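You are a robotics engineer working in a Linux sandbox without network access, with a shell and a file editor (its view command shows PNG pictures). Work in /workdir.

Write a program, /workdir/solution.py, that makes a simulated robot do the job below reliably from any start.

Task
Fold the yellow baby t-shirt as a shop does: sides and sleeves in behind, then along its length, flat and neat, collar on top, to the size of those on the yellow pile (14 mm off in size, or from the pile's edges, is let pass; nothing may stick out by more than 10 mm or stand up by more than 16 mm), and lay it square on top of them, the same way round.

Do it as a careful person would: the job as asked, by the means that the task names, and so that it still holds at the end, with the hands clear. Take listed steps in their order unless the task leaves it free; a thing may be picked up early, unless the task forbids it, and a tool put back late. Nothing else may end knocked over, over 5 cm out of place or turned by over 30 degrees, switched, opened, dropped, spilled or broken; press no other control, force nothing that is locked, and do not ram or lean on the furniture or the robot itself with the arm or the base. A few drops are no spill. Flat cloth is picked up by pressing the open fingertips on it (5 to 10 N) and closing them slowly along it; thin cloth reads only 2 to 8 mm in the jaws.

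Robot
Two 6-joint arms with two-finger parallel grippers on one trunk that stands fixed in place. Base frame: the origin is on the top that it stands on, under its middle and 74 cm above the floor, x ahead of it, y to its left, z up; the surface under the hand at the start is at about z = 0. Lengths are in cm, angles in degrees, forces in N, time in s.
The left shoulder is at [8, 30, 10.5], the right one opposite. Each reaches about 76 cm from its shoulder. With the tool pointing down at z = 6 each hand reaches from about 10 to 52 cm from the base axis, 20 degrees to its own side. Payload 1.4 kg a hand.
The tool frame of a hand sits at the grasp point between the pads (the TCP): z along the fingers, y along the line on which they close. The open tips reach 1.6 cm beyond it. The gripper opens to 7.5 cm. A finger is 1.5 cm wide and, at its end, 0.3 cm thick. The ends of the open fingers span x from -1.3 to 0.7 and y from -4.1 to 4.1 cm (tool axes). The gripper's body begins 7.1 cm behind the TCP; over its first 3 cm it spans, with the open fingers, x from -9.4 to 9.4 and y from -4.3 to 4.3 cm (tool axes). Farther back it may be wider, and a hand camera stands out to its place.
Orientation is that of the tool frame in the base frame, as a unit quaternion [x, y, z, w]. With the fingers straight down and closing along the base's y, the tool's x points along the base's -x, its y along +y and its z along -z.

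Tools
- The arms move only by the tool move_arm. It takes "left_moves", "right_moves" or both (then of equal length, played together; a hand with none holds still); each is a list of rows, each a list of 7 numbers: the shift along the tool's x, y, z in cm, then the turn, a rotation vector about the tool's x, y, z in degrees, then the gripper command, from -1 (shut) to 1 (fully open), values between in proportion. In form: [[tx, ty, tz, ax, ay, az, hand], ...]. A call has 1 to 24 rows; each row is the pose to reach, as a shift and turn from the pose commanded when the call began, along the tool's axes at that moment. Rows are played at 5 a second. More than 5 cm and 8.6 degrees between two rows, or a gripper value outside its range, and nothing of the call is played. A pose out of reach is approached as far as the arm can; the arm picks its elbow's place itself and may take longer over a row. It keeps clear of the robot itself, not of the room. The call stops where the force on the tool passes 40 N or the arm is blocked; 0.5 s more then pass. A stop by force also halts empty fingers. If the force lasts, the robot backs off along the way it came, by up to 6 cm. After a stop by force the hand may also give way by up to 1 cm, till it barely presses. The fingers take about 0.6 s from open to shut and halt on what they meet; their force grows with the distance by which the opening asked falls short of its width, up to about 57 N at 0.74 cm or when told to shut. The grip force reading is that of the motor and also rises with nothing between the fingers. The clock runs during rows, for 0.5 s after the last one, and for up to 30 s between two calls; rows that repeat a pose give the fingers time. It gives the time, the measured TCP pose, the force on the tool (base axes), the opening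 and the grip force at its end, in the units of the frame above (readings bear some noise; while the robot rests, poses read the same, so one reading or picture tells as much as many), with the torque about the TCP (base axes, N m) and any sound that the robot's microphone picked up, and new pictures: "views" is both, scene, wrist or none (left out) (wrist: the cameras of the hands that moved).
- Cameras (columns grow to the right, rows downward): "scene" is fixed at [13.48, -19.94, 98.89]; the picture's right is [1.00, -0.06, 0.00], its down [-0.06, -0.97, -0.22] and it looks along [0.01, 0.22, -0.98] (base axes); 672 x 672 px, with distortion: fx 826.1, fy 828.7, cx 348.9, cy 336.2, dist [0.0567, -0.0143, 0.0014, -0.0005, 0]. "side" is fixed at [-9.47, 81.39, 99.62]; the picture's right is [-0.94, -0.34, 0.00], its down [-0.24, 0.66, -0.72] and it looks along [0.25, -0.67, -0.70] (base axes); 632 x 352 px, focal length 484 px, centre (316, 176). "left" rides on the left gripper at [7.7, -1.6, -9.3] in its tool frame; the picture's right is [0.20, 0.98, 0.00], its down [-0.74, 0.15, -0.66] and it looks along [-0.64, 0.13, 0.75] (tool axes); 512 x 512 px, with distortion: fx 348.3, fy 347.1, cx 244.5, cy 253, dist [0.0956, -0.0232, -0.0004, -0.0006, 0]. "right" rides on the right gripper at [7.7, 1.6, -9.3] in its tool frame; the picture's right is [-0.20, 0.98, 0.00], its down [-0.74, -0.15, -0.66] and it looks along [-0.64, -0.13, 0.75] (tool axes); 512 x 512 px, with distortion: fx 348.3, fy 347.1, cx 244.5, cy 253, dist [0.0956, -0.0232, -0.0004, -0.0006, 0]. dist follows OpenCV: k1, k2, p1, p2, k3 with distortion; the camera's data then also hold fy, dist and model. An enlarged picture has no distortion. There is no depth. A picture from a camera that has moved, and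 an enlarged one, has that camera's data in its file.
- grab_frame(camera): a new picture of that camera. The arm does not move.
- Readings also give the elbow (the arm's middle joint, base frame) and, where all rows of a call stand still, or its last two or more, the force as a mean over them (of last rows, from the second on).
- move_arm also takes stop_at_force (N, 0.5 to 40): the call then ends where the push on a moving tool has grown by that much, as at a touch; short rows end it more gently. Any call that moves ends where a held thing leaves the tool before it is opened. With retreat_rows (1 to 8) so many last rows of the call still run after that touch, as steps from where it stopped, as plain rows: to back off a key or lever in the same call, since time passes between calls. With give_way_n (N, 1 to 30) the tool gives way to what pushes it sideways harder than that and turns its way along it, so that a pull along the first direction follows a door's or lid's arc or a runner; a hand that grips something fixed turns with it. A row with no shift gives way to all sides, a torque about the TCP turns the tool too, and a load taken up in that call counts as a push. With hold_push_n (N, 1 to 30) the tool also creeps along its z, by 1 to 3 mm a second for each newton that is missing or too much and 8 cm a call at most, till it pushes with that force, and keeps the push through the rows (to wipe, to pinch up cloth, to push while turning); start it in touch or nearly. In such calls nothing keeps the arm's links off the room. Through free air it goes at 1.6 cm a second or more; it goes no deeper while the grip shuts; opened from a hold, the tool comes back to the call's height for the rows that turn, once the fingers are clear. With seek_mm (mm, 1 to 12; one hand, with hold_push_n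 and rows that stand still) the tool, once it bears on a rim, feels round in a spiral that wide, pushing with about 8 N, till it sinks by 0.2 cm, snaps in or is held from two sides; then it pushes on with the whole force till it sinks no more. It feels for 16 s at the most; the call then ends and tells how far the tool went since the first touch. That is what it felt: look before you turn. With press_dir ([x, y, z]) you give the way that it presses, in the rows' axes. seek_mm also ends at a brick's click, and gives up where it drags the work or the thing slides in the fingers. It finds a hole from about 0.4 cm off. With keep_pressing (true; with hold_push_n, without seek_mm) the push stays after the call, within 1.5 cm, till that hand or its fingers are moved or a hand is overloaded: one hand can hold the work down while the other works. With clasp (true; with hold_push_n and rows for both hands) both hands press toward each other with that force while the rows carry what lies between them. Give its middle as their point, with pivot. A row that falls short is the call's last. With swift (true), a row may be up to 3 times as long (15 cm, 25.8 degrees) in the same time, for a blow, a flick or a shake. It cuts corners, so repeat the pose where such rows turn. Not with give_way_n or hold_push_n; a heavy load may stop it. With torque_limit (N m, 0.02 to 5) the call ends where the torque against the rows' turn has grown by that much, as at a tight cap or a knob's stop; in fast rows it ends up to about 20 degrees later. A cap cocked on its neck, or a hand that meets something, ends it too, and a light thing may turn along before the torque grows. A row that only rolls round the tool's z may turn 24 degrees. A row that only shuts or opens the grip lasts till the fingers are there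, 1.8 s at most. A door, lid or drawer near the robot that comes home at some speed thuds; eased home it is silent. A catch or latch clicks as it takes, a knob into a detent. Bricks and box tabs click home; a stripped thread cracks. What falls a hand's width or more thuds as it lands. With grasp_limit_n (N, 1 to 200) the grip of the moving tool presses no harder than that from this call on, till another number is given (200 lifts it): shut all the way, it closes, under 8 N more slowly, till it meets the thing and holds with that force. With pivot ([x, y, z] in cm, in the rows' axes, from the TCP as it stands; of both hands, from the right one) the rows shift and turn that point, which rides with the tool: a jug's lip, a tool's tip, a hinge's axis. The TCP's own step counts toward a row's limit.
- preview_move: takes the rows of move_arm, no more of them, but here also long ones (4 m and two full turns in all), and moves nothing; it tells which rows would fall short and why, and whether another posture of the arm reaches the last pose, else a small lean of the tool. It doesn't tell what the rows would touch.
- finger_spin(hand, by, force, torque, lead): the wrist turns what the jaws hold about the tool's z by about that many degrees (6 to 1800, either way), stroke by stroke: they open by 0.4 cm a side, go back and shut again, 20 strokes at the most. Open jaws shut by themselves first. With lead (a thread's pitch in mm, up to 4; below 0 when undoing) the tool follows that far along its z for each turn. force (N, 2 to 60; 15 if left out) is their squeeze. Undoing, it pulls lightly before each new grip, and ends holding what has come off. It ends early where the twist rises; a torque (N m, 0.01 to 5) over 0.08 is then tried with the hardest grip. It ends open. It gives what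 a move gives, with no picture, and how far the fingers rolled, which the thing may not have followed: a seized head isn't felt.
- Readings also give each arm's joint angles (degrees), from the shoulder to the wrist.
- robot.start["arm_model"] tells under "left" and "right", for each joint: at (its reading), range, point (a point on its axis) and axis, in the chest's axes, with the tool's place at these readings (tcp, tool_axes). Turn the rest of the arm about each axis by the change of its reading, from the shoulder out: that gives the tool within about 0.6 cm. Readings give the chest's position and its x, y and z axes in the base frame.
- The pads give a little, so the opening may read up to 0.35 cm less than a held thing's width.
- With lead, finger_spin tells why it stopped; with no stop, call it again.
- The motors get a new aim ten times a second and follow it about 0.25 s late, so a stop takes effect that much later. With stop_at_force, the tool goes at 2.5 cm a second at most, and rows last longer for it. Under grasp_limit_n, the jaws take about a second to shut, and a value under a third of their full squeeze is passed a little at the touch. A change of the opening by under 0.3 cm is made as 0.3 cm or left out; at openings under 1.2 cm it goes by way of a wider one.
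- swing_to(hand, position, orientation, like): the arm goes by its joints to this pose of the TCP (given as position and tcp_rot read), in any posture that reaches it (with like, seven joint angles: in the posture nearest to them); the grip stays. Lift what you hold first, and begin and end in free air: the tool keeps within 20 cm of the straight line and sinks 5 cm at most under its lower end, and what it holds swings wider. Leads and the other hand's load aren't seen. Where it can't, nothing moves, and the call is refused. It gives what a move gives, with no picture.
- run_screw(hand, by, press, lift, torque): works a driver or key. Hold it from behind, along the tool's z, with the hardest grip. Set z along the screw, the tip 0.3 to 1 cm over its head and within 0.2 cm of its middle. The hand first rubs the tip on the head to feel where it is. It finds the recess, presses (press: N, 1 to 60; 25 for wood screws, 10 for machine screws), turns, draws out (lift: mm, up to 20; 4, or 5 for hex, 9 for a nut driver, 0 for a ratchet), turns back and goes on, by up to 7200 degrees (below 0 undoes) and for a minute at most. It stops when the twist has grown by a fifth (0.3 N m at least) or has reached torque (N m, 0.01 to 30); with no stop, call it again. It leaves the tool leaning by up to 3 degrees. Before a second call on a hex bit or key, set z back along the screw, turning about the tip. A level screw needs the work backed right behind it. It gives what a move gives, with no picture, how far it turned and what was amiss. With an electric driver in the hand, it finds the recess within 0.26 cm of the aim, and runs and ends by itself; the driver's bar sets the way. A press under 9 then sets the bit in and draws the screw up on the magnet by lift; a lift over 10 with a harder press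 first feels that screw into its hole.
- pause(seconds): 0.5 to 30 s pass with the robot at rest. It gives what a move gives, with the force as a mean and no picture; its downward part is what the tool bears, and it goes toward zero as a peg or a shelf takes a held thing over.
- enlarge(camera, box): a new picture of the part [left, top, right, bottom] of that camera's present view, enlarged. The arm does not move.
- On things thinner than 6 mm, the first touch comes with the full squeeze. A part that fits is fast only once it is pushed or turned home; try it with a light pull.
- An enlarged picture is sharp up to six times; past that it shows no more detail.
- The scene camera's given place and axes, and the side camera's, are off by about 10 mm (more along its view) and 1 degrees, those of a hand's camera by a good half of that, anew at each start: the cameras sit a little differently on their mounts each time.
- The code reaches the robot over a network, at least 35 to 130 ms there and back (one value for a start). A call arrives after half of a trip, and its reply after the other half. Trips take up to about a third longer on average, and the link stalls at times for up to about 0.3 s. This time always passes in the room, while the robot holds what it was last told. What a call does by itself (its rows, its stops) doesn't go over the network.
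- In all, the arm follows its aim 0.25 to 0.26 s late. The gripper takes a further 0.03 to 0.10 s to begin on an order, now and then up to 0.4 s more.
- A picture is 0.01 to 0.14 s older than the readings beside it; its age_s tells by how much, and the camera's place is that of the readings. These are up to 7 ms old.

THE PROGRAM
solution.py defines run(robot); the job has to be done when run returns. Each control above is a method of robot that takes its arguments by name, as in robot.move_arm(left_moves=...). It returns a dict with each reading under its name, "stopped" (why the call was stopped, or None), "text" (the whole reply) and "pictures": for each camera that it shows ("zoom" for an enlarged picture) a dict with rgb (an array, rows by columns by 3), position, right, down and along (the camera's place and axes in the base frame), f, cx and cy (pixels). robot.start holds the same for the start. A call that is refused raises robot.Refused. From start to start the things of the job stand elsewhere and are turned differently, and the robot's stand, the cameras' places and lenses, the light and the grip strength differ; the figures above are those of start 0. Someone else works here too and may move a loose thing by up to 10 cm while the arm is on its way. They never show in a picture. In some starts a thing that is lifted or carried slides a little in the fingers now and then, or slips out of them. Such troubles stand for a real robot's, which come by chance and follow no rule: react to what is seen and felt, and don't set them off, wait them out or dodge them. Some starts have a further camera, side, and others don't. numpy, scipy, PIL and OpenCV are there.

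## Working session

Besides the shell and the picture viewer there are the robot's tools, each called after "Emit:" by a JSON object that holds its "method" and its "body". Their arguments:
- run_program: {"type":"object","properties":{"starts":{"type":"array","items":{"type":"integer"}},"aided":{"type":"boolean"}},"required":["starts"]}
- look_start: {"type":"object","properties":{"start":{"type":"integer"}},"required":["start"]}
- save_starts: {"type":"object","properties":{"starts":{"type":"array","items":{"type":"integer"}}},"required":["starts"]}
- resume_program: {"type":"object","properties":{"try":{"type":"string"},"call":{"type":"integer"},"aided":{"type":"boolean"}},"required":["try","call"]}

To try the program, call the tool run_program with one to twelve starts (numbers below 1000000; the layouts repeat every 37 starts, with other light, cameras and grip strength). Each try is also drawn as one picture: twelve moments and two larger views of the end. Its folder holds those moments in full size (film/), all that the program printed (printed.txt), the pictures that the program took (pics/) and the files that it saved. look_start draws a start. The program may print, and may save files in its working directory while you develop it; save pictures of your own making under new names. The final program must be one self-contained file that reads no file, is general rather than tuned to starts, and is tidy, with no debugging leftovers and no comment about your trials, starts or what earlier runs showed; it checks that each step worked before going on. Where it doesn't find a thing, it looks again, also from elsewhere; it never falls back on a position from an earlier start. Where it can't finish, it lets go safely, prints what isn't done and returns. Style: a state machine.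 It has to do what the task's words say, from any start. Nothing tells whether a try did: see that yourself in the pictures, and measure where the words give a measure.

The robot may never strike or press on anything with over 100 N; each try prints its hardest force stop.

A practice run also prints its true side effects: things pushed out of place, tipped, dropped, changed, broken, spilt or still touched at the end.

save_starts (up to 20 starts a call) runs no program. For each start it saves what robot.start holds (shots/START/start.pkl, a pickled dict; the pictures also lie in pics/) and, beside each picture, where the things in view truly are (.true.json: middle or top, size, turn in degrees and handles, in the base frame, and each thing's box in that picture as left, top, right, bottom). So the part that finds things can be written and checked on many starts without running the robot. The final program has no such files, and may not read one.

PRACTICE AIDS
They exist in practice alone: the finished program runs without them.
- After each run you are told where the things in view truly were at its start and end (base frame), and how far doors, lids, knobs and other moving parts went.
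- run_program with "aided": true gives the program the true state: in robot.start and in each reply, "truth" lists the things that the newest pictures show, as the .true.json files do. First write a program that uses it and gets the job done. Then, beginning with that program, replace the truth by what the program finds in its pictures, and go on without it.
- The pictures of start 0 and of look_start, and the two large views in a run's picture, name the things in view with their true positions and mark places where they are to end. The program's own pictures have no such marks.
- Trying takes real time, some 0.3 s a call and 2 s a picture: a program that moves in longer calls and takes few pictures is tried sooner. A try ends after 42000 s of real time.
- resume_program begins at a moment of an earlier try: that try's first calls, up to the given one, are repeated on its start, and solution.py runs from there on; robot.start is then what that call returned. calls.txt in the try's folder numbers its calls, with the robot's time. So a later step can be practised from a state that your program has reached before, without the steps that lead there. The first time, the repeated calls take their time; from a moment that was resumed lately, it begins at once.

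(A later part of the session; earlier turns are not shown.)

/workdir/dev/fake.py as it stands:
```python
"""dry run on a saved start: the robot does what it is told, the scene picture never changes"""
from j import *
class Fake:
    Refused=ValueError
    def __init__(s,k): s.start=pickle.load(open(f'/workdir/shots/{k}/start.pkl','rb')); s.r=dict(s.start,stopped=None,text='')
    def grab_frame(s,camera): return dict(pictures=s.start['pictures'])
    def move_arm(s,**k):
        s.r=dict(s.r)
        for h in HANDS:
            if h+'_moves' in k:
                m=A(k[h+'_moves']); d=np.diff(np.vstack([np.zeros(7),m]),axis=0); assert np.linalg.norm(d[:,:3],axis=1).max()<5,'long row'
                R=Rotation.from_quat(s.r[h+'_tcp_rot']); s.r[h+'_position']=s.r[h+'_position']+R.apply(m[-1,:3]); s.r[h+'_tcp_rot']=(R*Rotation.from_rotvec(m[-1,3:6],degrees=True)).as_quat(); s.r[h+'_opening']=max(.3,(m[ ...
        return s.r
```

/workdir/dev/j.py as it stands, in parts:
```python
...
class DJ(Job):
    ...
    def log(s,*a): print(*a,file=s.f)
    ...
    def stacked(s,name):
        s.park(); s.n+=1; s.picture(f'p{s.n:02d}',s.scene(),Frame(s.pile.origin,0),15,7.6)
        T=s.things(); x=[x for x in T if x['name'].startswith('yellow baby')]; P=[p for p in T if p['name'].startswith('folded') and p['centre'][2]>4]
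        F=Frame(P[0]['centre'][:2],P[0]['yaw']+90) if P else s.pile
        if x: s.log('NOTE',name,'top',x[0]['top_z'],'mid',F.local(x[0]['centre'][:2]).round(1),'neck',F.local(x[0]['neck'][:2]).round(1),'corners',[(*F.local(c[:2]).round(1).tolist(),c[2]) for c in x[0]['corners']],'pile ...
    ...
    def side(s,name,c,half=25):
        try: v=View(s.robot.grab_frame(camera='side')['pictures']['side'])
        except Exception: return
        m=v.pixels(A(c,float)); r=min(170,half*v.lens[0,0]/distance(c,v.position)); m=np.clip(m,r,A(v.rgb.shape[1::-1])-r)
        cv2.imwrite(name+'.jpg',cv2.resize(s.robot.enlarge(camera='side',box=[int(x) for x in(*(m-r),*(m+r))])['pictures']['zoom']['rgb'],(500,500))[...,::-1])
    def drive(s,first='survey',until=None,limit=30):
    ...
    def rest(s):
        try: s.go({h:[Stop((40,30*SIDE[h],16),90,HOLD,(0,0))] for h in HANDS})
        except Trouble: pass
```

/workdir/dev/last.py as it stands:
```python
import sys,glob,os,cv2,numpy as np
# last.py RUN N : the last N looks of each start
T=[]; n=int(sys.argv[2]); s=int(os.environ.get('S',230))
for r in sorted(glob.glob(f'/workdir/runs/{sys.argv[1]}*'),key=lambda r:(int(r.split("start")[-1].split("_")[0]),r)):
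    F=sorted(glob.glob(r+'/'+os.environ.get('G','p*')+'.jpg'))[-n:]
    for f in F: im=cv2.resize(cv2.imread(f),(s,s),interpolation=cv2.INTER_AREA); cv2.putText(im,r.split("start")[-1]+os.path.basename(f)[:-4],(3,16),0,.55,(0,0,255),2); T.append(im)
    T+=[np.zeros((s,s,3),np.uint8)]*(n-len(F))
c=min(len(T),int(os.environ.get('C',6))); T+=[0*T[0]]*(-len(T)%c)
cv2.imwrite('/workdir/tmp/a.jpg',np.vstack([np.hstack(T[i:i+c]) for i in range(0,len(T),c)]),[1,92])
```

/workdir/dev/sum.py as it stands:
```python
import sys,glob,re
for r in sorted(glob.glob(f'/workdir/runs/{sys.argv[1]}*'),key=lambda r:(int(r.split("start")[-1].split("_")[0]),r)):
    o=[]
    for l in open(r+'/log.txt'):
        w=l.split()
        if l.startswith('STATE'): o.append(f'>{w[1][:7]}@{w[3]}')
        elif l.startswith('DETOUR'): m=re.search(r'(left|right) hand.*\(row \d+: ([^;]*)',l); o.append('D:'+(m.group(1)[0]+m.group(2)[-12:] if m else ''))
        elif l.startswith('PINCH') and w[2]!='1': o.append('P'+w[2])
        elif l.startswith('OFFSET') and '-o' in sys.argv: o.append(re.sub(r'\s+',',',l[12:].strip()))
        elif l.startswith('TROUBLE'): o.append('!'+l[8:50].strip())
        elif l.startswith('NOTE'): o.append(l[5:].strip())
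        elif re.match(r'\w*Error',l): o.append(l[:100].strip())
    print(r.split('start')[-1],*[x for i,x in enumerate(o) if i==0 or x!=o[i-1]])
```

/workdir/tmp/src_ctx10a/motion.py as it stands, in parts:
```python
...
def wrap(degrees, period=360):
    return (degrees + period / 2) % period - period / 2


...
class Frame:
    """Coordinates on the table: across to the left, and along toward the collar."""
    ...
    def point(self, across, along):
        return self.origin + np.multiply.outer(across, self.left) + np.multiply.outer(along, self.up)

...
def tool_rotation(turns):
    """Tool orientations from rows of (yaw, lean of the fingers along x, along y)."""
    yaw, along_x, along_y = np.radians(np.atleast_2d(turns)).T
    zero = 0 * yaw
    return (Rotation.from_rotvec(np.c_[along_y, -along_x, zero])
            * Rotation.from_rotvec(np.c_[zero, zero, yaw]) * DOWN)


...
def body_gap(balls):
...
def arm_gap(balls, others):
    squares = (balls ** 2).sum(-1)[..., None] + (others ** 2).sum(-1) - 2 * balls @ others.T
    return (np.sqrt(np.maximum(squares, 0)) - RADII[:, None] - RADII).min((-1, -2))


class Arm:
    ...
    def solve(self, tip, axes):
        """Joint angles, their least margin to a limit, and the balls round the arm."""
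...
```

View /workdir/tmp/a.jpg

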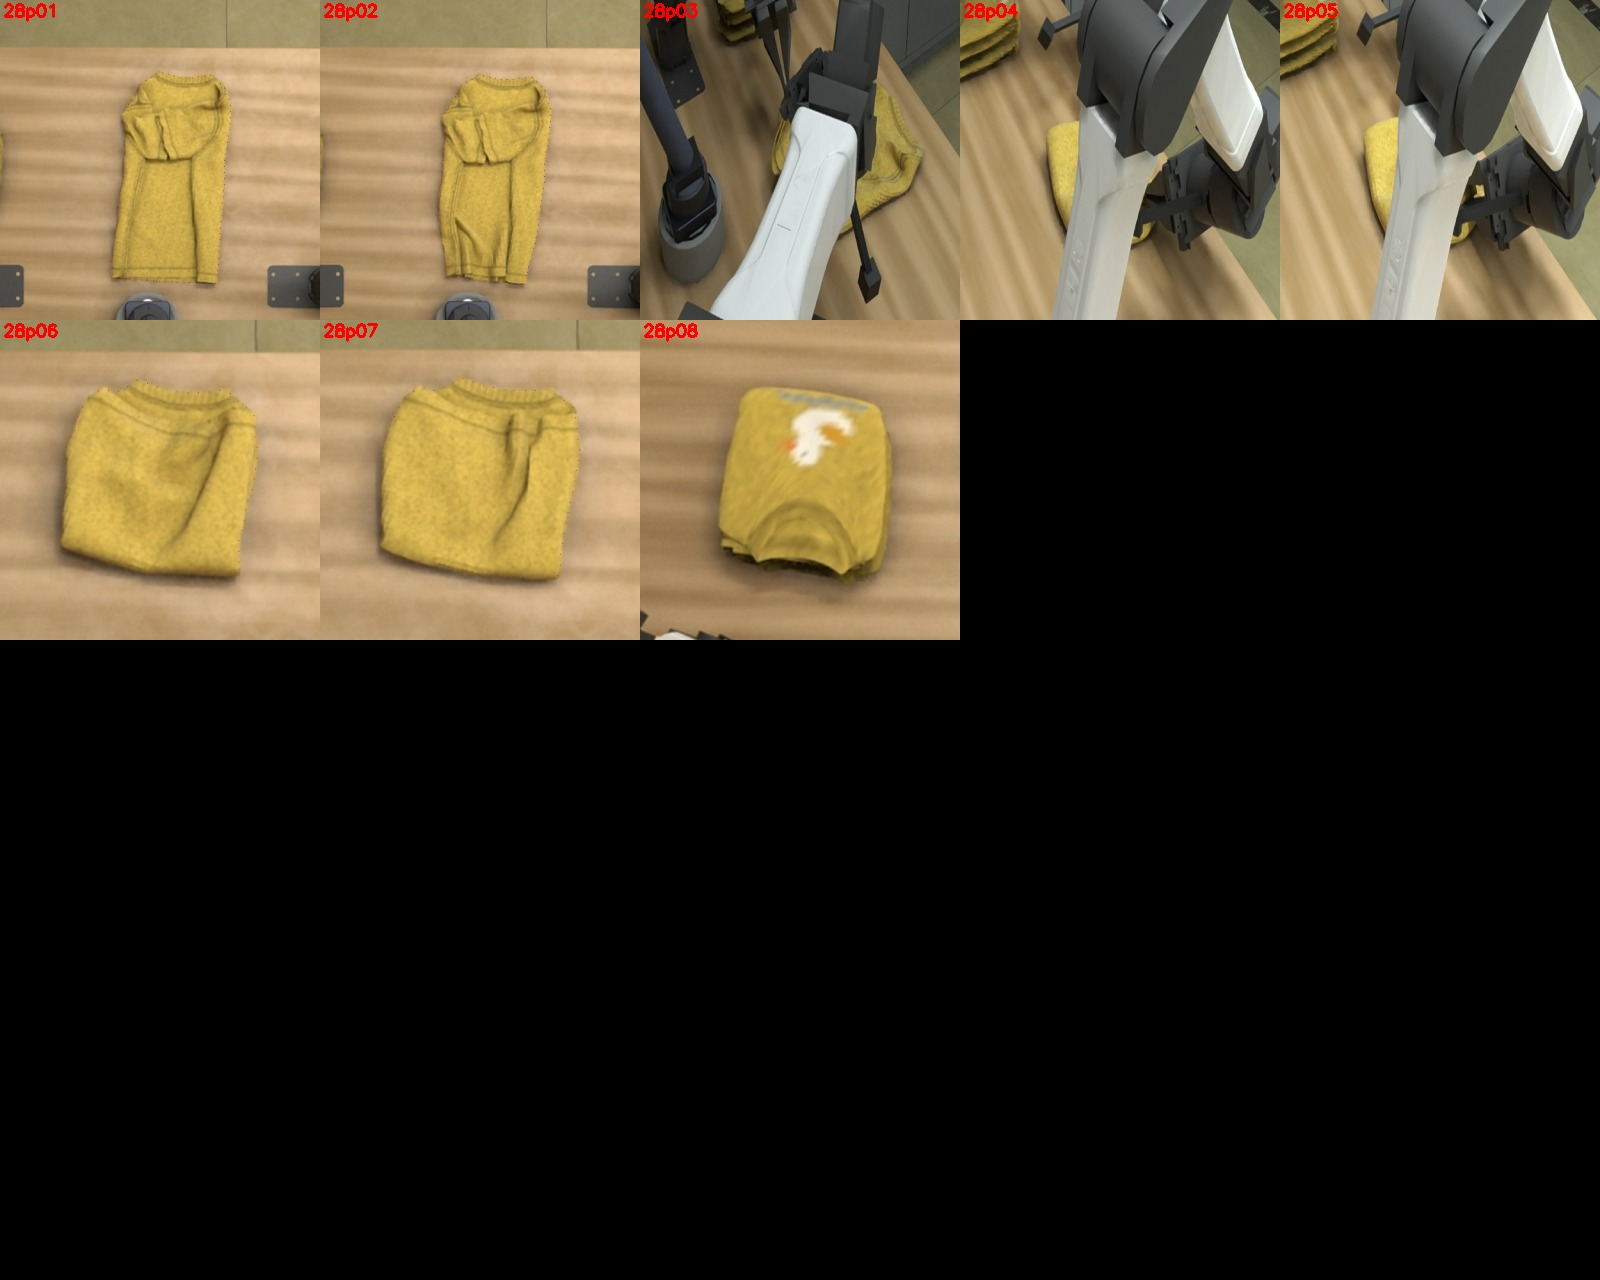

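```bash
cd /workdir && sed -n '1,22p;28,36p' runs/087*/log.txt | cut -c1-200; grep PILE runs/087*/log.txt | head -8; cat >> dev/last.py <<'E'
E
sed -i 's/^    T+=\[np.zeros((s,s,3),np.uint8)\]\*(n-len(F))/    T+=[np.zeros((s,s,3),np.uint8)]*((n-len(F))*(len(glob.glob(f"\/workdir\/runs\/{sys.argv[1]}*"))>1))/' dev/last.py
```

```text
STATE fold_length call 56
  plan cost=0 clash=-2.6
  #57 t=143 w=4 |r [ 14.9 -50.1  13.8] d=[-0.1 -0.1 -0.2] [-66.   1.  -2.] o=2.6 f=-1.1
SHIRT 1 549 top=3.0 z=0.7 open=0.59
  plan cost=34 clash=-1.1
  #60 t=154 w=16 |l [10.   5.2  2.9] d=[ 0.  -0.  -0.1] [-173.   -7.   -8.] o=3.96 f=-0.7 |r [  8.7 -11.    3.1] d=[0.1 0.1 0.1] [163.   2.  16.] o=4.0 f=-0.2
  plan cost=21 clash=-1.1
  #62 t=156 w=26 |l [10.5  5.1  1.2] d=[ 0.5 -0.1  2. ] [-158.  -15.  -16.] o=3.96 f=20.6 |r [  8.5 -11.2   0.4] d=[-0.1 -0.1  1.2] [178.  -6.   8.] o=4.03 f=15.3
  #63 t=157 w=38 |l [9.6 7.  0.6] d=[-0.4  2.7  1.4] [-158.  -15.  -16.] o=0.0 f=21.9 |r [ 9.1 -8.9  0.7] d=[0.2 1.2 1.5] [178.  -6.   8.] o=0.42 f=13.8
  #64 t=158 w=49 |l [10.4  5.1  1. ] d=[0.3 0.8 1.8] [-158.  -15.  -16.] o=4.03 f=21.5
  #65 t=159 w=59 |l [10.2  5.3  1.8] d=[ 0.2  0.5 -0.4] [-158.  -15.  -16.] o=4.0 f=-1.2
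  #66 t=160 w=73 |l [10.3  4.7  1.1] d=[0.3 0.2 2. ] [-158.  -15.  -16.] o=4.03 f=20.5
  #67 t=161 w=83 |l [9.7 6.5 0.7] d=[-0.5  3.   1.6] [-158.  -15.  -16.] o=0.0 f=24.0
  #68 t=162 w=92 |l [8.8 8.3 0.6] d=[-1.3  4.8  1.5] [-158.  -15.  -16.] o=3.89 f=27.1
  #69 t=164 w=103 |l [9.7 5.3 1.7] d=[-0.5  1.3 -0.4] [-158.  -15.  -16.] o=4.0 f=-4.7
  #70 t=165 w=115 |l [10.   3.7  1.1] d=[-0.2  0.1  2.1] [-158.  -15.  -16.] o=4.03 f=23.2
  #71 t=166 w=124 |l [10.5  1.3  1.3] d=[ 0.2 -1.3  2.3] [-158.  -15.  -16.] o=0.0 f=16.3
PINCH calls 9 ('l', 0.0) ('r', 0.42)
TROUBLE the fingers do not get hold of the cloth
  #72 t=167 w=135 |l [11.   0.1  1.6] d=[ 0.7 -2.5  2.6] [-158.  -15.  -16.] o=3.98 f=15.6 |r [ 9.2 -8.4  0.7] d=[0.3 1.7 1.5] [178.  -6.   8.] o=4.0 f=12.7
STATE fold_length call 72
  plan cost=5 clash=-1.6
  #79 t=185 w=166 |l [10.   2.5  1. ] d=[ 0.1 -0.6  1.8] [-175.  -23.   -8.] o=3.98 f=13.1 |r [ 8.8 -9.6  0.7] d=[ 0.3 -0.1  1.5] [161.  -5.  16.] o=4.03 f=21.4
  #80 t=186 w=177 |l [10.1  0.6  1.2] d=[ 0.1 -1.5  2. ] [-175.  -23.   -8.] o=0.0 f=11.2 |r [ 9.1 -7.2  0.6] d=[0.3 1.4 1.4] [161.  -5.  16.] o=0.44 f=11.5
DETOUR ["left hand out of reach, approached as far as the arm can: row 1 (row 1: the arm can't take that pose from this posture; short by 0.0 cm and 4.0 degree"]
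  #82 t=189 w=200 |l [10.1  0.9  0.8] d=[ 0.  -1.2  1.6] [-175.  -23.   -8.] o=3.98 f=26.4
  #83 t=190 w=210 |l [10.1  1.3  1.3] d=[ 0.1 -1.4 -0.9] [-175.  -23.   -8.] o=3.96 f=2.9
  #84 t=191 w=222 |l [9.9 1.4 0.7] d=[-0.1 -0.9  1.6] [-175.  -23.   -8.] o=3.98 f=27.8
  #85 t=192 w=233 |l [9.9 0.8 0.8] d=[-0.2 -0.5  1.7] [-175.  -23.   -8.] o=0.0 f=27.1
  #86 t=193 w=244 |l [10.1 -0.7  1.1] d=[-0. -2.  2.] [-175.  -23.   -8.] o=3.96 f=25.6
  #87 t=194 w=254 |l [9.8 0.7 1.5] d=[-0.2 -1.1 -0.6] [-175.  -23.   -8.] o=3.98 f=5.7
PILE [24.6 31.4] 170 ([25.1, 31.4, 5.0], 169.0)
PILE [25.4 24.8] 170 ([25.7, 24.8, 5.0], 169.0)
PILE [25.5 24.8] 170 ([25.7, 24.8, 5.0], 169.0)
PILE [25.3 24.2] 170 ([25.9, 24.2, 5.0], 170.0)
PILE [25.3 24.2] 170 ([25.9, 24.2, 5.0], 170.0)
PILE [25.7 23.9] 171 ([26.0, 24.0, 5.0], 171.0)
PILE [25.7 24. ] 171 ([26.0, 24.0, 5.0], 171.0)
PILE [25.7 23.6] 171 ([26.1, 23.6, 5.0], 171.0)
```

```bash
cd /workdir && cat > solution.py <<'E'
import sys; sys.path.insert(0,'/workdir/dev')
from j import *
def run(robot):
    b=DJ(robot,'087_start28/fetch_pile_112'); b.n=0; b.watch=dict(stack=(5,7,10,12,-3,-2))
    try: b.drive('stack',until='put_back',limit=12); b.stacked('end')
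    except Exception: b.log(traceback.format_exc()); print('CRASH')
    b.rest()
E
```

```text
(no output)
```

Emit:
{"method": "resume_program", "body": {"try": "087_start28", "call": 112, "aided": true}}

```text
start 28: the program ran to its end; ended at 338 s after 45 calls; force stops 0; side effects: none; picture: runs/088_start28/film.png
truly, at the start (base frame, cm): yellow baby t-shirt middle [16.7, 2.3, 1.7], its own corners (two of the hem, then the upper outer ends) [[14.9, -1.6, 0.2], [18.4, 0.6, 0.2], [10.6, 10.4, 0.2], [24.3, 2.4, 1.2]], the middle of its top edge [17.8, -6.4, 0.3], 34% lying open; folded baby t-shirt middle [25.1, 26.4, 5.0], turned 75.0 degrees; folded baby t-shirt middle [25.2, 28.0, 3.0], turned 76.0 degrees; folded baby t-shirt middle [24.5, 27.5, 1.0], turned 74.0 degrees
truly, at the end (base frame, cm): yellow baby t-shirt middle [24.4, 21.8, 6.6], its own corners (two of the hem, then the upper outer ends) [[18.4, 13.9, 5.5], [21.9, 31.4, 8.0], [23.7, 26.7, 7.9], [21.0, 21.6, 7.3]], the middle of its top edge [18.1, 23.0, 7.6], 30% lying open; folded baby t-shirt middle [25.7, 24.8, 5.0], turned 79.0 degrees; folded baby t-shirt middle [25.7, 26.2, 3.0], turned 81.0 degrees; folded baby t-shirt middle [25.1, 25.8, 1.0], turned 78.0 degrees
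TROUBLE stack move refused: row 21 steps farther than a row can; nothing moved
TROUBLE stack a pose is out of reach
TROUBLE stack the shirt is not found
```

```bash
cd /workdir; python3 dev/sum.py 088; grep -E "PINCH|SHIRT" runs/088*/log.txt; grep -B3 PINCH runs/088*/log.txt | cut -c1-170; S=300 C=5 python3 dev/last.py 088 20
```

```text
28 >stack@112 K [18.4 18.3] -9 P5 D:lhe shoulder) !move refused: row 21 steps farther than a >stack@124 K [19.4 18.1] -8 D:lhe shoulder) !a pose is out of reach >stack@145 !the shirt is not found end top 11.6 mid [3.2 0.7] neck [3.2 7.1] corners [(-6.6, -4.4, 8.1), (-7.0, 8.1, 6.6), (13.7, 4.9, 5.3), (8.9, -6.0, 4.9)] pile [25.7 24.8] 169.0
SHIRT 1 295 top=3.3 z=1.0 open=0.34
PINCH calls 5 ('l', 0.22) ('r', 0.77)
SHIRT 2 301 top=4.0 z=1.2 open=0.34
PINCH calls 1 ('l', 0.2) ('r', 0.62)
  #120 t=269 w=91 |l [40.   3.1  1.2] d=[ 1.2 -0.3 -1. ] [-162.   16.    0.] o=5.04 f=0.8
  #121 t=270 w=103 |l [39.9  3.1  0.9] d=[1.2 0.2 1.8] [-162.   16.    0.] o=4.73 f=14.2
  #122 t=272 w=116 |l [41.  2.  1.] d=[2.2 0.3 1.9] [-162.   16.    0.] o=0.22 f=9.7
PINCH calls 5 ('l', 0.22) ('r', 0.77)
--
  plan cost=80 clash=0.3
  #130 t=291 w=178 |l [38.2  1.   0.4] d=[ 0.1 -0.2  1.2] [ 4.  1. -8.] o=4.99 f=7.0 |r [ 36.4 -13.8   0.3] d=[0.3 0.2 1.1] [-20.   3.   8.] o=5.04 f=7.6
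  #131 t=292 w=190 |l [38.2 -0.1  0.4] d=[-0.1 -0.   1.2] [ 4.  1. -8.] o=0.2 f=2.1 |r [ 36.7 -12.8   0.2] d=[ 0.2 -0.   1. ] [-20.   3.   8.] o=0.62 f=3.3
PINCH calls 1 ('l', 0.2) ('r', 0.62)
```

View /workdir/tmp/a.jpg

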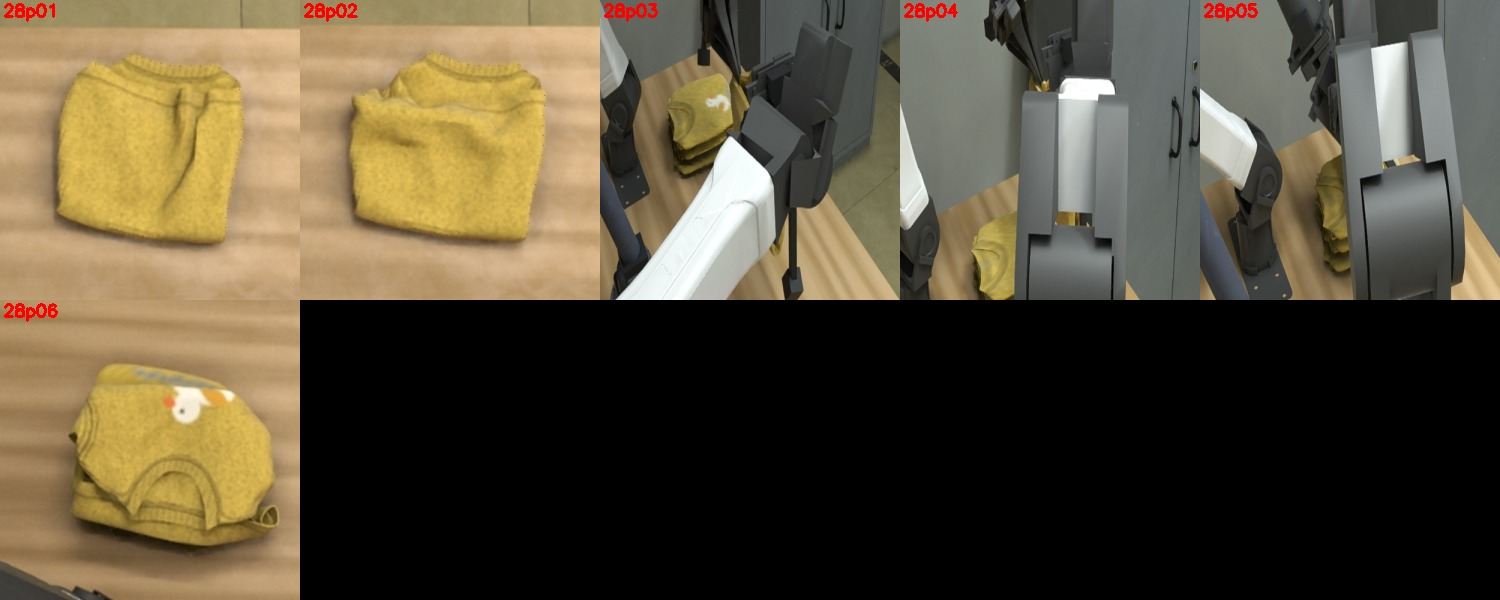

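```bash
cd /workdir && sed -n '4,16p;24,60p' runs/088*/log.txt | cut -c1-260 | grep -v SHIRT
```

```text
  plan cost=82 clash=-0.4
  #115 t=258 w=10 |l [38.6  5.1  1.6] d=[-0.1  1.3 -2.2] [-162.   16.    0.] o=4.99 f=1.3 |r [ 36.3 -12.7   3.9] d=[ 0.1 -0.1  0.1] [-21.   3.   7.] o=4.99 f=0.2
  plan cost=74 clash=-0.4
  #117 t=260 w=25 |l [38.7  5.   0.6] d=[-0.1  1.2  1.4] [-162.   16.    0.] o=5.02 f=18.7 |r [ 36.2 -12.7   0.3] d=[ 0.1 -0.   1.1] [-21.   3.   7.] o=4.99 f=9.3
  #118 t=262 w=38 |l [40.6  3.2  0.8] d=[1.8 0.7 1.6] [-162.   16.    0.] o=0.0 f=10.0 |r [ 37.  -11.3   0.3] d=[0.4 0.2 1.1] [-21.   3.   7.] o=0.77 f=4.9
  #119 t=268 w=83 |l [41.2  1.5  1.2] d=[ 2.4 -1.   2. ] [-162.   16.    0.] o=5.04 f=9.6
  #120 t=269 w=91 |l [40.   3.1  1.2] d=[ 1.2 -0.3 -1. ] [-162.   16.    0.] o=5.04 f=0.8
  #121 t=270 w=103 |l [39.9  3.1  0.9] d=[1.2 0.2 1.8] [-162.   16.    0.] o=4.73 f=14.2
  #122 t=272 w=116 |l [41.  2.  1.] d=[2.2 0.3 1.9] [-162.   16.    0.] o=0.22 f=9.7
PINCH calls 5 ('l', 0.22) ('r', 0.77)
DETOUR ['left hand out of reach, approached as far as the arm can: row 11 (row 11: joint 6 at its end (1 is at the shoulder); short by 0.5 cm and 8.0 degrees)']
  #123 t=274 w=143 |l [37.4  3.7  2.9] d=[0. 0. 0.] [-155.    0.  -52.] o=0.2 f=0.2 |r [ 35.2 -11.4   5.4] d=[0. 0. 0.] [ 2.  7. 45.] o=0.73 f=-3.3
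TROUBLE move refused: row 21 steps farther than a row can; nothing moved
  #128 t=288 w=170 |r [ 36.2 -13.9   3.9] d=[0.1 0.1 0.1] [-20.   3.   8.] o=5.04 f=0.8 |l [38.   1.2  3.8] d=[-0.2  0.   0. ] [ 4.  1. -8.] o=4.99 f=1.0
  plan cost=80 clash=0.3
  #130 t=291 w=178 |l [38.2  1.   0.4] d=[ 0.1 -0.2  1.2] [ 4.  1. -8.] o=4.99 f=7.0 |r [ 36.4 -13.8   0.3] d=[0.3 0.2 1.1] [-20.   3.   8.] o=5.04 f=7.6
  #131 t=292 w=190 |l [38.2 -0.1  0.4] d=[-0.1 -0.   1.2] [ 4.  1. -8.] o=0.2 f=2.1 |r [ 36.7 -12.8   0.2] d=[ 0.2 -0.   1. ] [-20.   3.   8.] o=0.62 f=3.3
PINCH calls 1 ('l', 0.2) ('r', 0.62)
  #132 t=297 w=239 |l [23.7  1.8 23.1] d=[-0.6 -0.2  0.3] [-98.   3. -71.] o=0.2 f=-2.1 |r [ 22.1 -11.1  22.7] d=[-0.4 -0.2 -0.1] [82. 20. 69.] o=0.55 f=1.4
  #135 t=301 w=279 |l [34.  28.2 22.7] d=[-0.4 -0.3 -0. ] [-100.   26.  -39.] o=0.2 f=-1.7 |r [31.6 15.6 23.2] d=[-0.5 -0.3  0.5] [80. 19. 71.] o=0.55 f=0.0
  #138 t=305 w=314 |l [25.1 29.9 16.5] d=[-0.3 -0.2 -0.1] [-115.   30.  -14.] o=0.2 f=1.9 |r [22.8 17.5 17.2] d=[-0.3  0.1  0.5] [125.  12.  61.] o=0.55 f=1.4
DETOUR ['left hand out of reach, approached as far as the arm can: row 1 (row 1: joint 6 at its end (1 is at the shoulder); short by 0.3 cm and 5.0 degrees)']
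DETOUR ['left hand out of reach, approached as far as the arm can: row 1 (row 1: joint 6 at its end (1 is at the shoulder); short by 0.3 cm and 6.0 degrees)']
DETOUR ['left hand out of reach, approached as far as the arm can: row 1 (row 1: joint 6 at its end (1 is at the shoulder); short by 0.3 cm and 6.0 degrees)']
  #144 t=308 w=366 |l [25.1 29.5 16.3] d=[0. 0. 0.] [-119.   29.  -16.] o=0.2 f=-2.6 |r [22.7 17.5 16.3] d=[0. 0. 0.] [127.  12.  60.] o=0.55 f=-1.4
TROUBLE a pose is out of reach
  #145 t=310 w=380 |l [25.1 29.7 16.3] d=[0.  0.1 0. ] [-119.   29.  -16.] o=3.98 f=-0.6 |r [22.7 17.5 16.4] d=[0.  0.  0.1] [127.  12.  60.] o=3.96 f=0.2
STATE stack call 145
  plan cost=3 clash=-1.5
  #147 t=317 w=397 |l [15.3 50.4 14.7] d=[0.3 0.4 0.7] [6. 1. 2.] o=3.98 f=0.2 |r [ 15.6 -50.1  14.9] d=[ 0.6 -0.1  0.9] [ 9.  9. -2.] o=3.96 f=3.3
  plan cost=3 clash=-1.4
  #149 t=321 w=402 |r [24.9 -1.5 18. ] d=[ 0.2 -0.1 -0. ] [-28. -13.  24.] o=7.46 f=1.4
  plan cost=10 clash=-2.4
  #150 t=324 w=405 |r [ 23.1 -19.1  18.5] d=[ 0.4 -0.1  0.5] [-88.  16.   8.] o=7.46 f=-2.3
  plan cost=3 clash=-1.5
  #151 t=326 w=408 |r [42.2 -2.3 18.5] d=[ 0.2 -0.1  0.5] [-49.   2.  25.] o=7.46 f=-5.3
  plan cost=3 clash=-2.0
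  #152 t=330 w=412 |l [41.  25.3 18.6] d=[0.3 0.4 0.6] [ 77.   8. -32.] o=7.48 f=-0.8
  plan cost=2 clash=-2.1
  #153 t=332 w=414 |r [ 40.9 -24.7  18.8] d=[0.2 0.3 0.8] [-77.   8.  32.] o=7.46 f=-0.7
TROUBLE the shirt is not found
  plan cost=1 clash=-1.7
  #154 t=335 w=417 |l [15.3 50.1 14.6] d=[0.3 0.1 0.6] [66.  1. 10.] o=7.48 f=2.2 |r [ 15.7 -50.2  14.5] d=[ 0.7 -0.2  0.5] [-66.   1. -10.] o=7.46 f=2.9
NOTE end top 11.6 mid [3.2 0.7] neck [3.2 7.1] corners [(-6.6, -4.4, 8.1), (-7.0, 8.1, 6.6), (13.7, 4.9, 5.3), (8.9, -6.0, 4.9)] pile [25.7 24.8] 169.0
  plan cost=1 clash=-1.6
  #156 t=338 w=421 |l [40.4 30.4 16.5] d=[0.4 0.4 0.5] [ 0. 14.  0.] o=7.48 f=-4.1 |r [ 40.3 -30.   16.9] d=[0.3 0.  0.9] [ 0. 14.  0.] o=7.46 f=2.4
```

```bash
cd /workdir/tmp/dry && cat > ../t9.py <<'E'
from t7 import *
np.set_printoptions(linewidth=200)
def q(h,tip,yaw,lean):
    a,m,B=b.arm[h].solve(A(tip,float),tool_rotation([yaw,*lean]).as_matrix()); return a[0],m[0],B
for s,base in((1,180),(-1,0)):
  print('side',s,'END roll joint L/R, margin; columns a=-35,-15,0,15,35')
  for st in((22,0),(24,10),(24,16),(26,22),(32,0),(32,10),(32,16),(38,0),(38,12)):
    o=[]
    for a in(-35,-15,0,15,35):
        P=Frame(A(st)*[1,s],base+a); r=[]; Bs=[]
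        for h in HANDS:
            inw=-P.side(h)*P.left; yaw=base+a if s>0 else a
            yaw=(-180*SIDE[h]+a) if s>0 else a
            an,m,B=q(h,at(P.point(P.side(h)*6.4,3),7.7),yaw,50*inw); r.append((int(wrap(an[5])),int(an[4]-90))); Bs.append(B)
        o.append(f"{r[0][0]:4d}/{r[1][0]:4d} g{min(body_gap(Bs[0])[0],body_gap(Bs[1])[0],arm_gap(Bs[0],Bs[1][0])[0]):4.1f}")
    print(st,*o,sep=' | ')
  print('START columns psi=-35,-15,0,15,35')
  for st in((38,0),(36,-10),(30,-10),(24,-10),(24,0),(22,-16)):
    o=[]
    for a in(-35,-15,0,15,35):
        K=Frame(A(st)*[1,s],base+180+a); r=[]; Bs=[]
        for h in HANDS:
            inw=-K.side(h)*K.left; yaw=(a if s>0 else a-180*SIDE[h])+12*SIDE[h]
            an,m,B=q(h,at(K.point(K.side(h)*7.4,3),0),yaw,5*inw); r.append((int(wrap(an[5])),int(an[4]-90))); Bs.append(B)
        o.append(f"{r[0][0]:4d}/{r[1][0]:4d} g{min(body_gap(Bs[0])[0],body_gap(Bs[1])[0],arm_gap(Bs[0],Bs[1][0])[0]):4.1f}")
    print(st,*o,sep=' | ')
E
python3 ../t9.py
```

```text
side 1 END roll joint L/R, margin; columns a=-35,-15,0,15,35
(22, 0) |  161/ -61 g 2.2 | -156/ -90 g 2.6 | -119/-119 g 3.7 |  -90/-156 g 2.6 |  -61/ 161 g 2.2
(24, 10) |  130/ -66 g 1.4 |  149/ -89 g 3.6 |  176/-109 g 0.2 | -130/-133 g-1.3 |  -67/-173 g 0.2
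(24, 16) |  117/ -66 g 2.8 |  127/ -87 g 3.0 |  136/-104 g-0.9 |  151/-125 g-4.4 |  -73/-162 g-3.4
(26, 22) |  109/ -68 g 3.9 |  116/ -88 g 5.9 |  123/-104 g 2.3 |  130/-123 g-1.3 |  140/-156 g-5.9
(32, 0) |  151/ -83 g 6.8 | -173/-112 g 6.6 | -141/-141 g10.7 | -112/-173 g 6.6 |  -83/ 151 g 6.8
(32, 10) |  130/ -77 g 8.4 |  152/-100 g11.0 |  178/-121 g 7.6 | -144/-147 g 4.9 |  -98/ 173 g 1.9
(32, 16) |  120/ -76 g 9.2 |  135/ -96 g10.7 |  151/-115 g 7.1 |  179/-137 g 3.4 | -122/-174 g 0.6
(38, 0) |  148/ -92 g 9.3 | -179/-120 g10.8 | -148/-148 g11.0 | -120/-179 g10.8 |  -92/ 148 g 9.3
(38, 12) |  128/ -84 g11.0 |  148/-105 g11.0 |  171/-126 g11.0 | -156/-151 g10.1 | -113/ 171 g 4.7
START columns psi=-35,-15,0,15,35
(38, 0) |    7/  75 g 5.0 |   25/  54 g 5.0 |   39/  39 g 5.0 |   54/  25 g 5.0 |   75/   7 g 5.0
(36, -10) |   17/  61 g 5.0 |   36/  40 g 5.0 |   51/  27 g 5.0 |   66/  14 g 5.0 |   89/  -1 g 5.0
(30, -10) |   22/  64 g 5.0 |   40/  43 g 5.0 |   55/  29 g 5.0 |   72/  17 g 5.0 |   95/   1 g 5.0
(24, -10) |   27/  69 g 5.0 |   46/  47 g 4.9 |   62/  33 g 5.0 |   78/  21 g 5.0 |  103/   5 g 5.0
(24, 0) |   18/  91 g 5.0 |   36/  66 g 4.7 |   50/  50 g 4.3 |   66/  36 g 4.7 |   91/  18 g 5.0
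(22, -16) |   33/  53 g 3.6 |   53/  34 g 5.0 |   69/  22 g 5.0 |   86/  10 g 5.0 |  111/  -3 g 5.0
side -1 END roll joint L/R, margin; columns a=-35,-15,0,15,35
(22, 0) |  -11/  80 g 3.2 |   12/  52 g 8.7 |   32/  32 g11.0 |   52/  12 g 8.6 |   81/ -11 g 3.2
(24, 10) |    4/  42 g 4.1 |   31/  15 g 4.4 |   50/  -1 g 6.3 |   67/ -16 g 9.6 |   91/ -33 g 8.9
(24, 16) |   12/   8 g 0.7 |   39/  -9 g 2.1 |   57/ -21 g 5.3 |   73/ -32 g 9.1 |   95/ -44 g10.5
(26, 22) |   17/ -10 g 0.6 |   43/ -25 g 4.7 |   60/ -35 g 8.6 |   76/ -43 g11.0 |   96/ -54 g10.8
(32, 0) |  -19/  68 g 9.6 |    4/  43 g11.0 |   24/  24 g11.0 |   43/   4 g11.0 |   68/ -19 g 9.6
(32, 10) |   -4/  44 g 9.7 |   22/  17 g10.8 |   42/   0 g11.0 |   60/ -17 g11.0 |   82/ -36 g11.0
(32, 16) |    3/  24 g 6.7 |   31/   0 g 9.4 |   50/ -16 g11.0 |   66/ -30 g11.0 |   87/ -45 g11.0
(38, 0) |  -23/  64 g11.0 |    0/  40 g11.0 |   20/  20 g11.0 |   40/   0 g11.0 |   64/ -23 g11.0
(38, 12) |   -6/  40 g11.0 |   20/  13 g11.0 |   40/  -5 g11.0 |   58/ -22 g11.0 |   79/ -40 g11.0
START columns psi=-35,-15,0,15,35
(38, 0) | -170/ -80 g 1.6 | -146/-106 g 1.1 | -126/-126 g 0.2 | -106/-146 g 1.1 |  -80/-170 g 1.6
(36, -10) |  174/ -70 g 1.6 | -160/ -94 g 1.6 | -140/-113 g 0.7 | -118/-132 g 0.2 |  -90/-157 g 1.6
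(30, -10) |  179/ -62 g 1.6 | -154/ -86 g 1.6 | -132/-105 g-0.3 | -109/-125 g-0.9 |  -80/-150 g 1.6
(24, -10) | -174/ -54 g 1.6 | -144/ -77 g 1.6 | -119/ -96 g-1.6 |  -95/-116 g-1.9 |  -65/-142 g 1.6
(24, 0) | -153/ -58 g 1.6 | -125/ -83 g-0.7 | -103/-103 g-2.6 |  -83/-125 g-0.7 |  -58/-153 g 1.6
(22, -16) |  169/ -50 g 1.6 | -161/ -72 g-0.5 | -133/ -90 g-2.3 | -103/-109 g-2.3 |  -68/-135 g-0.7
```

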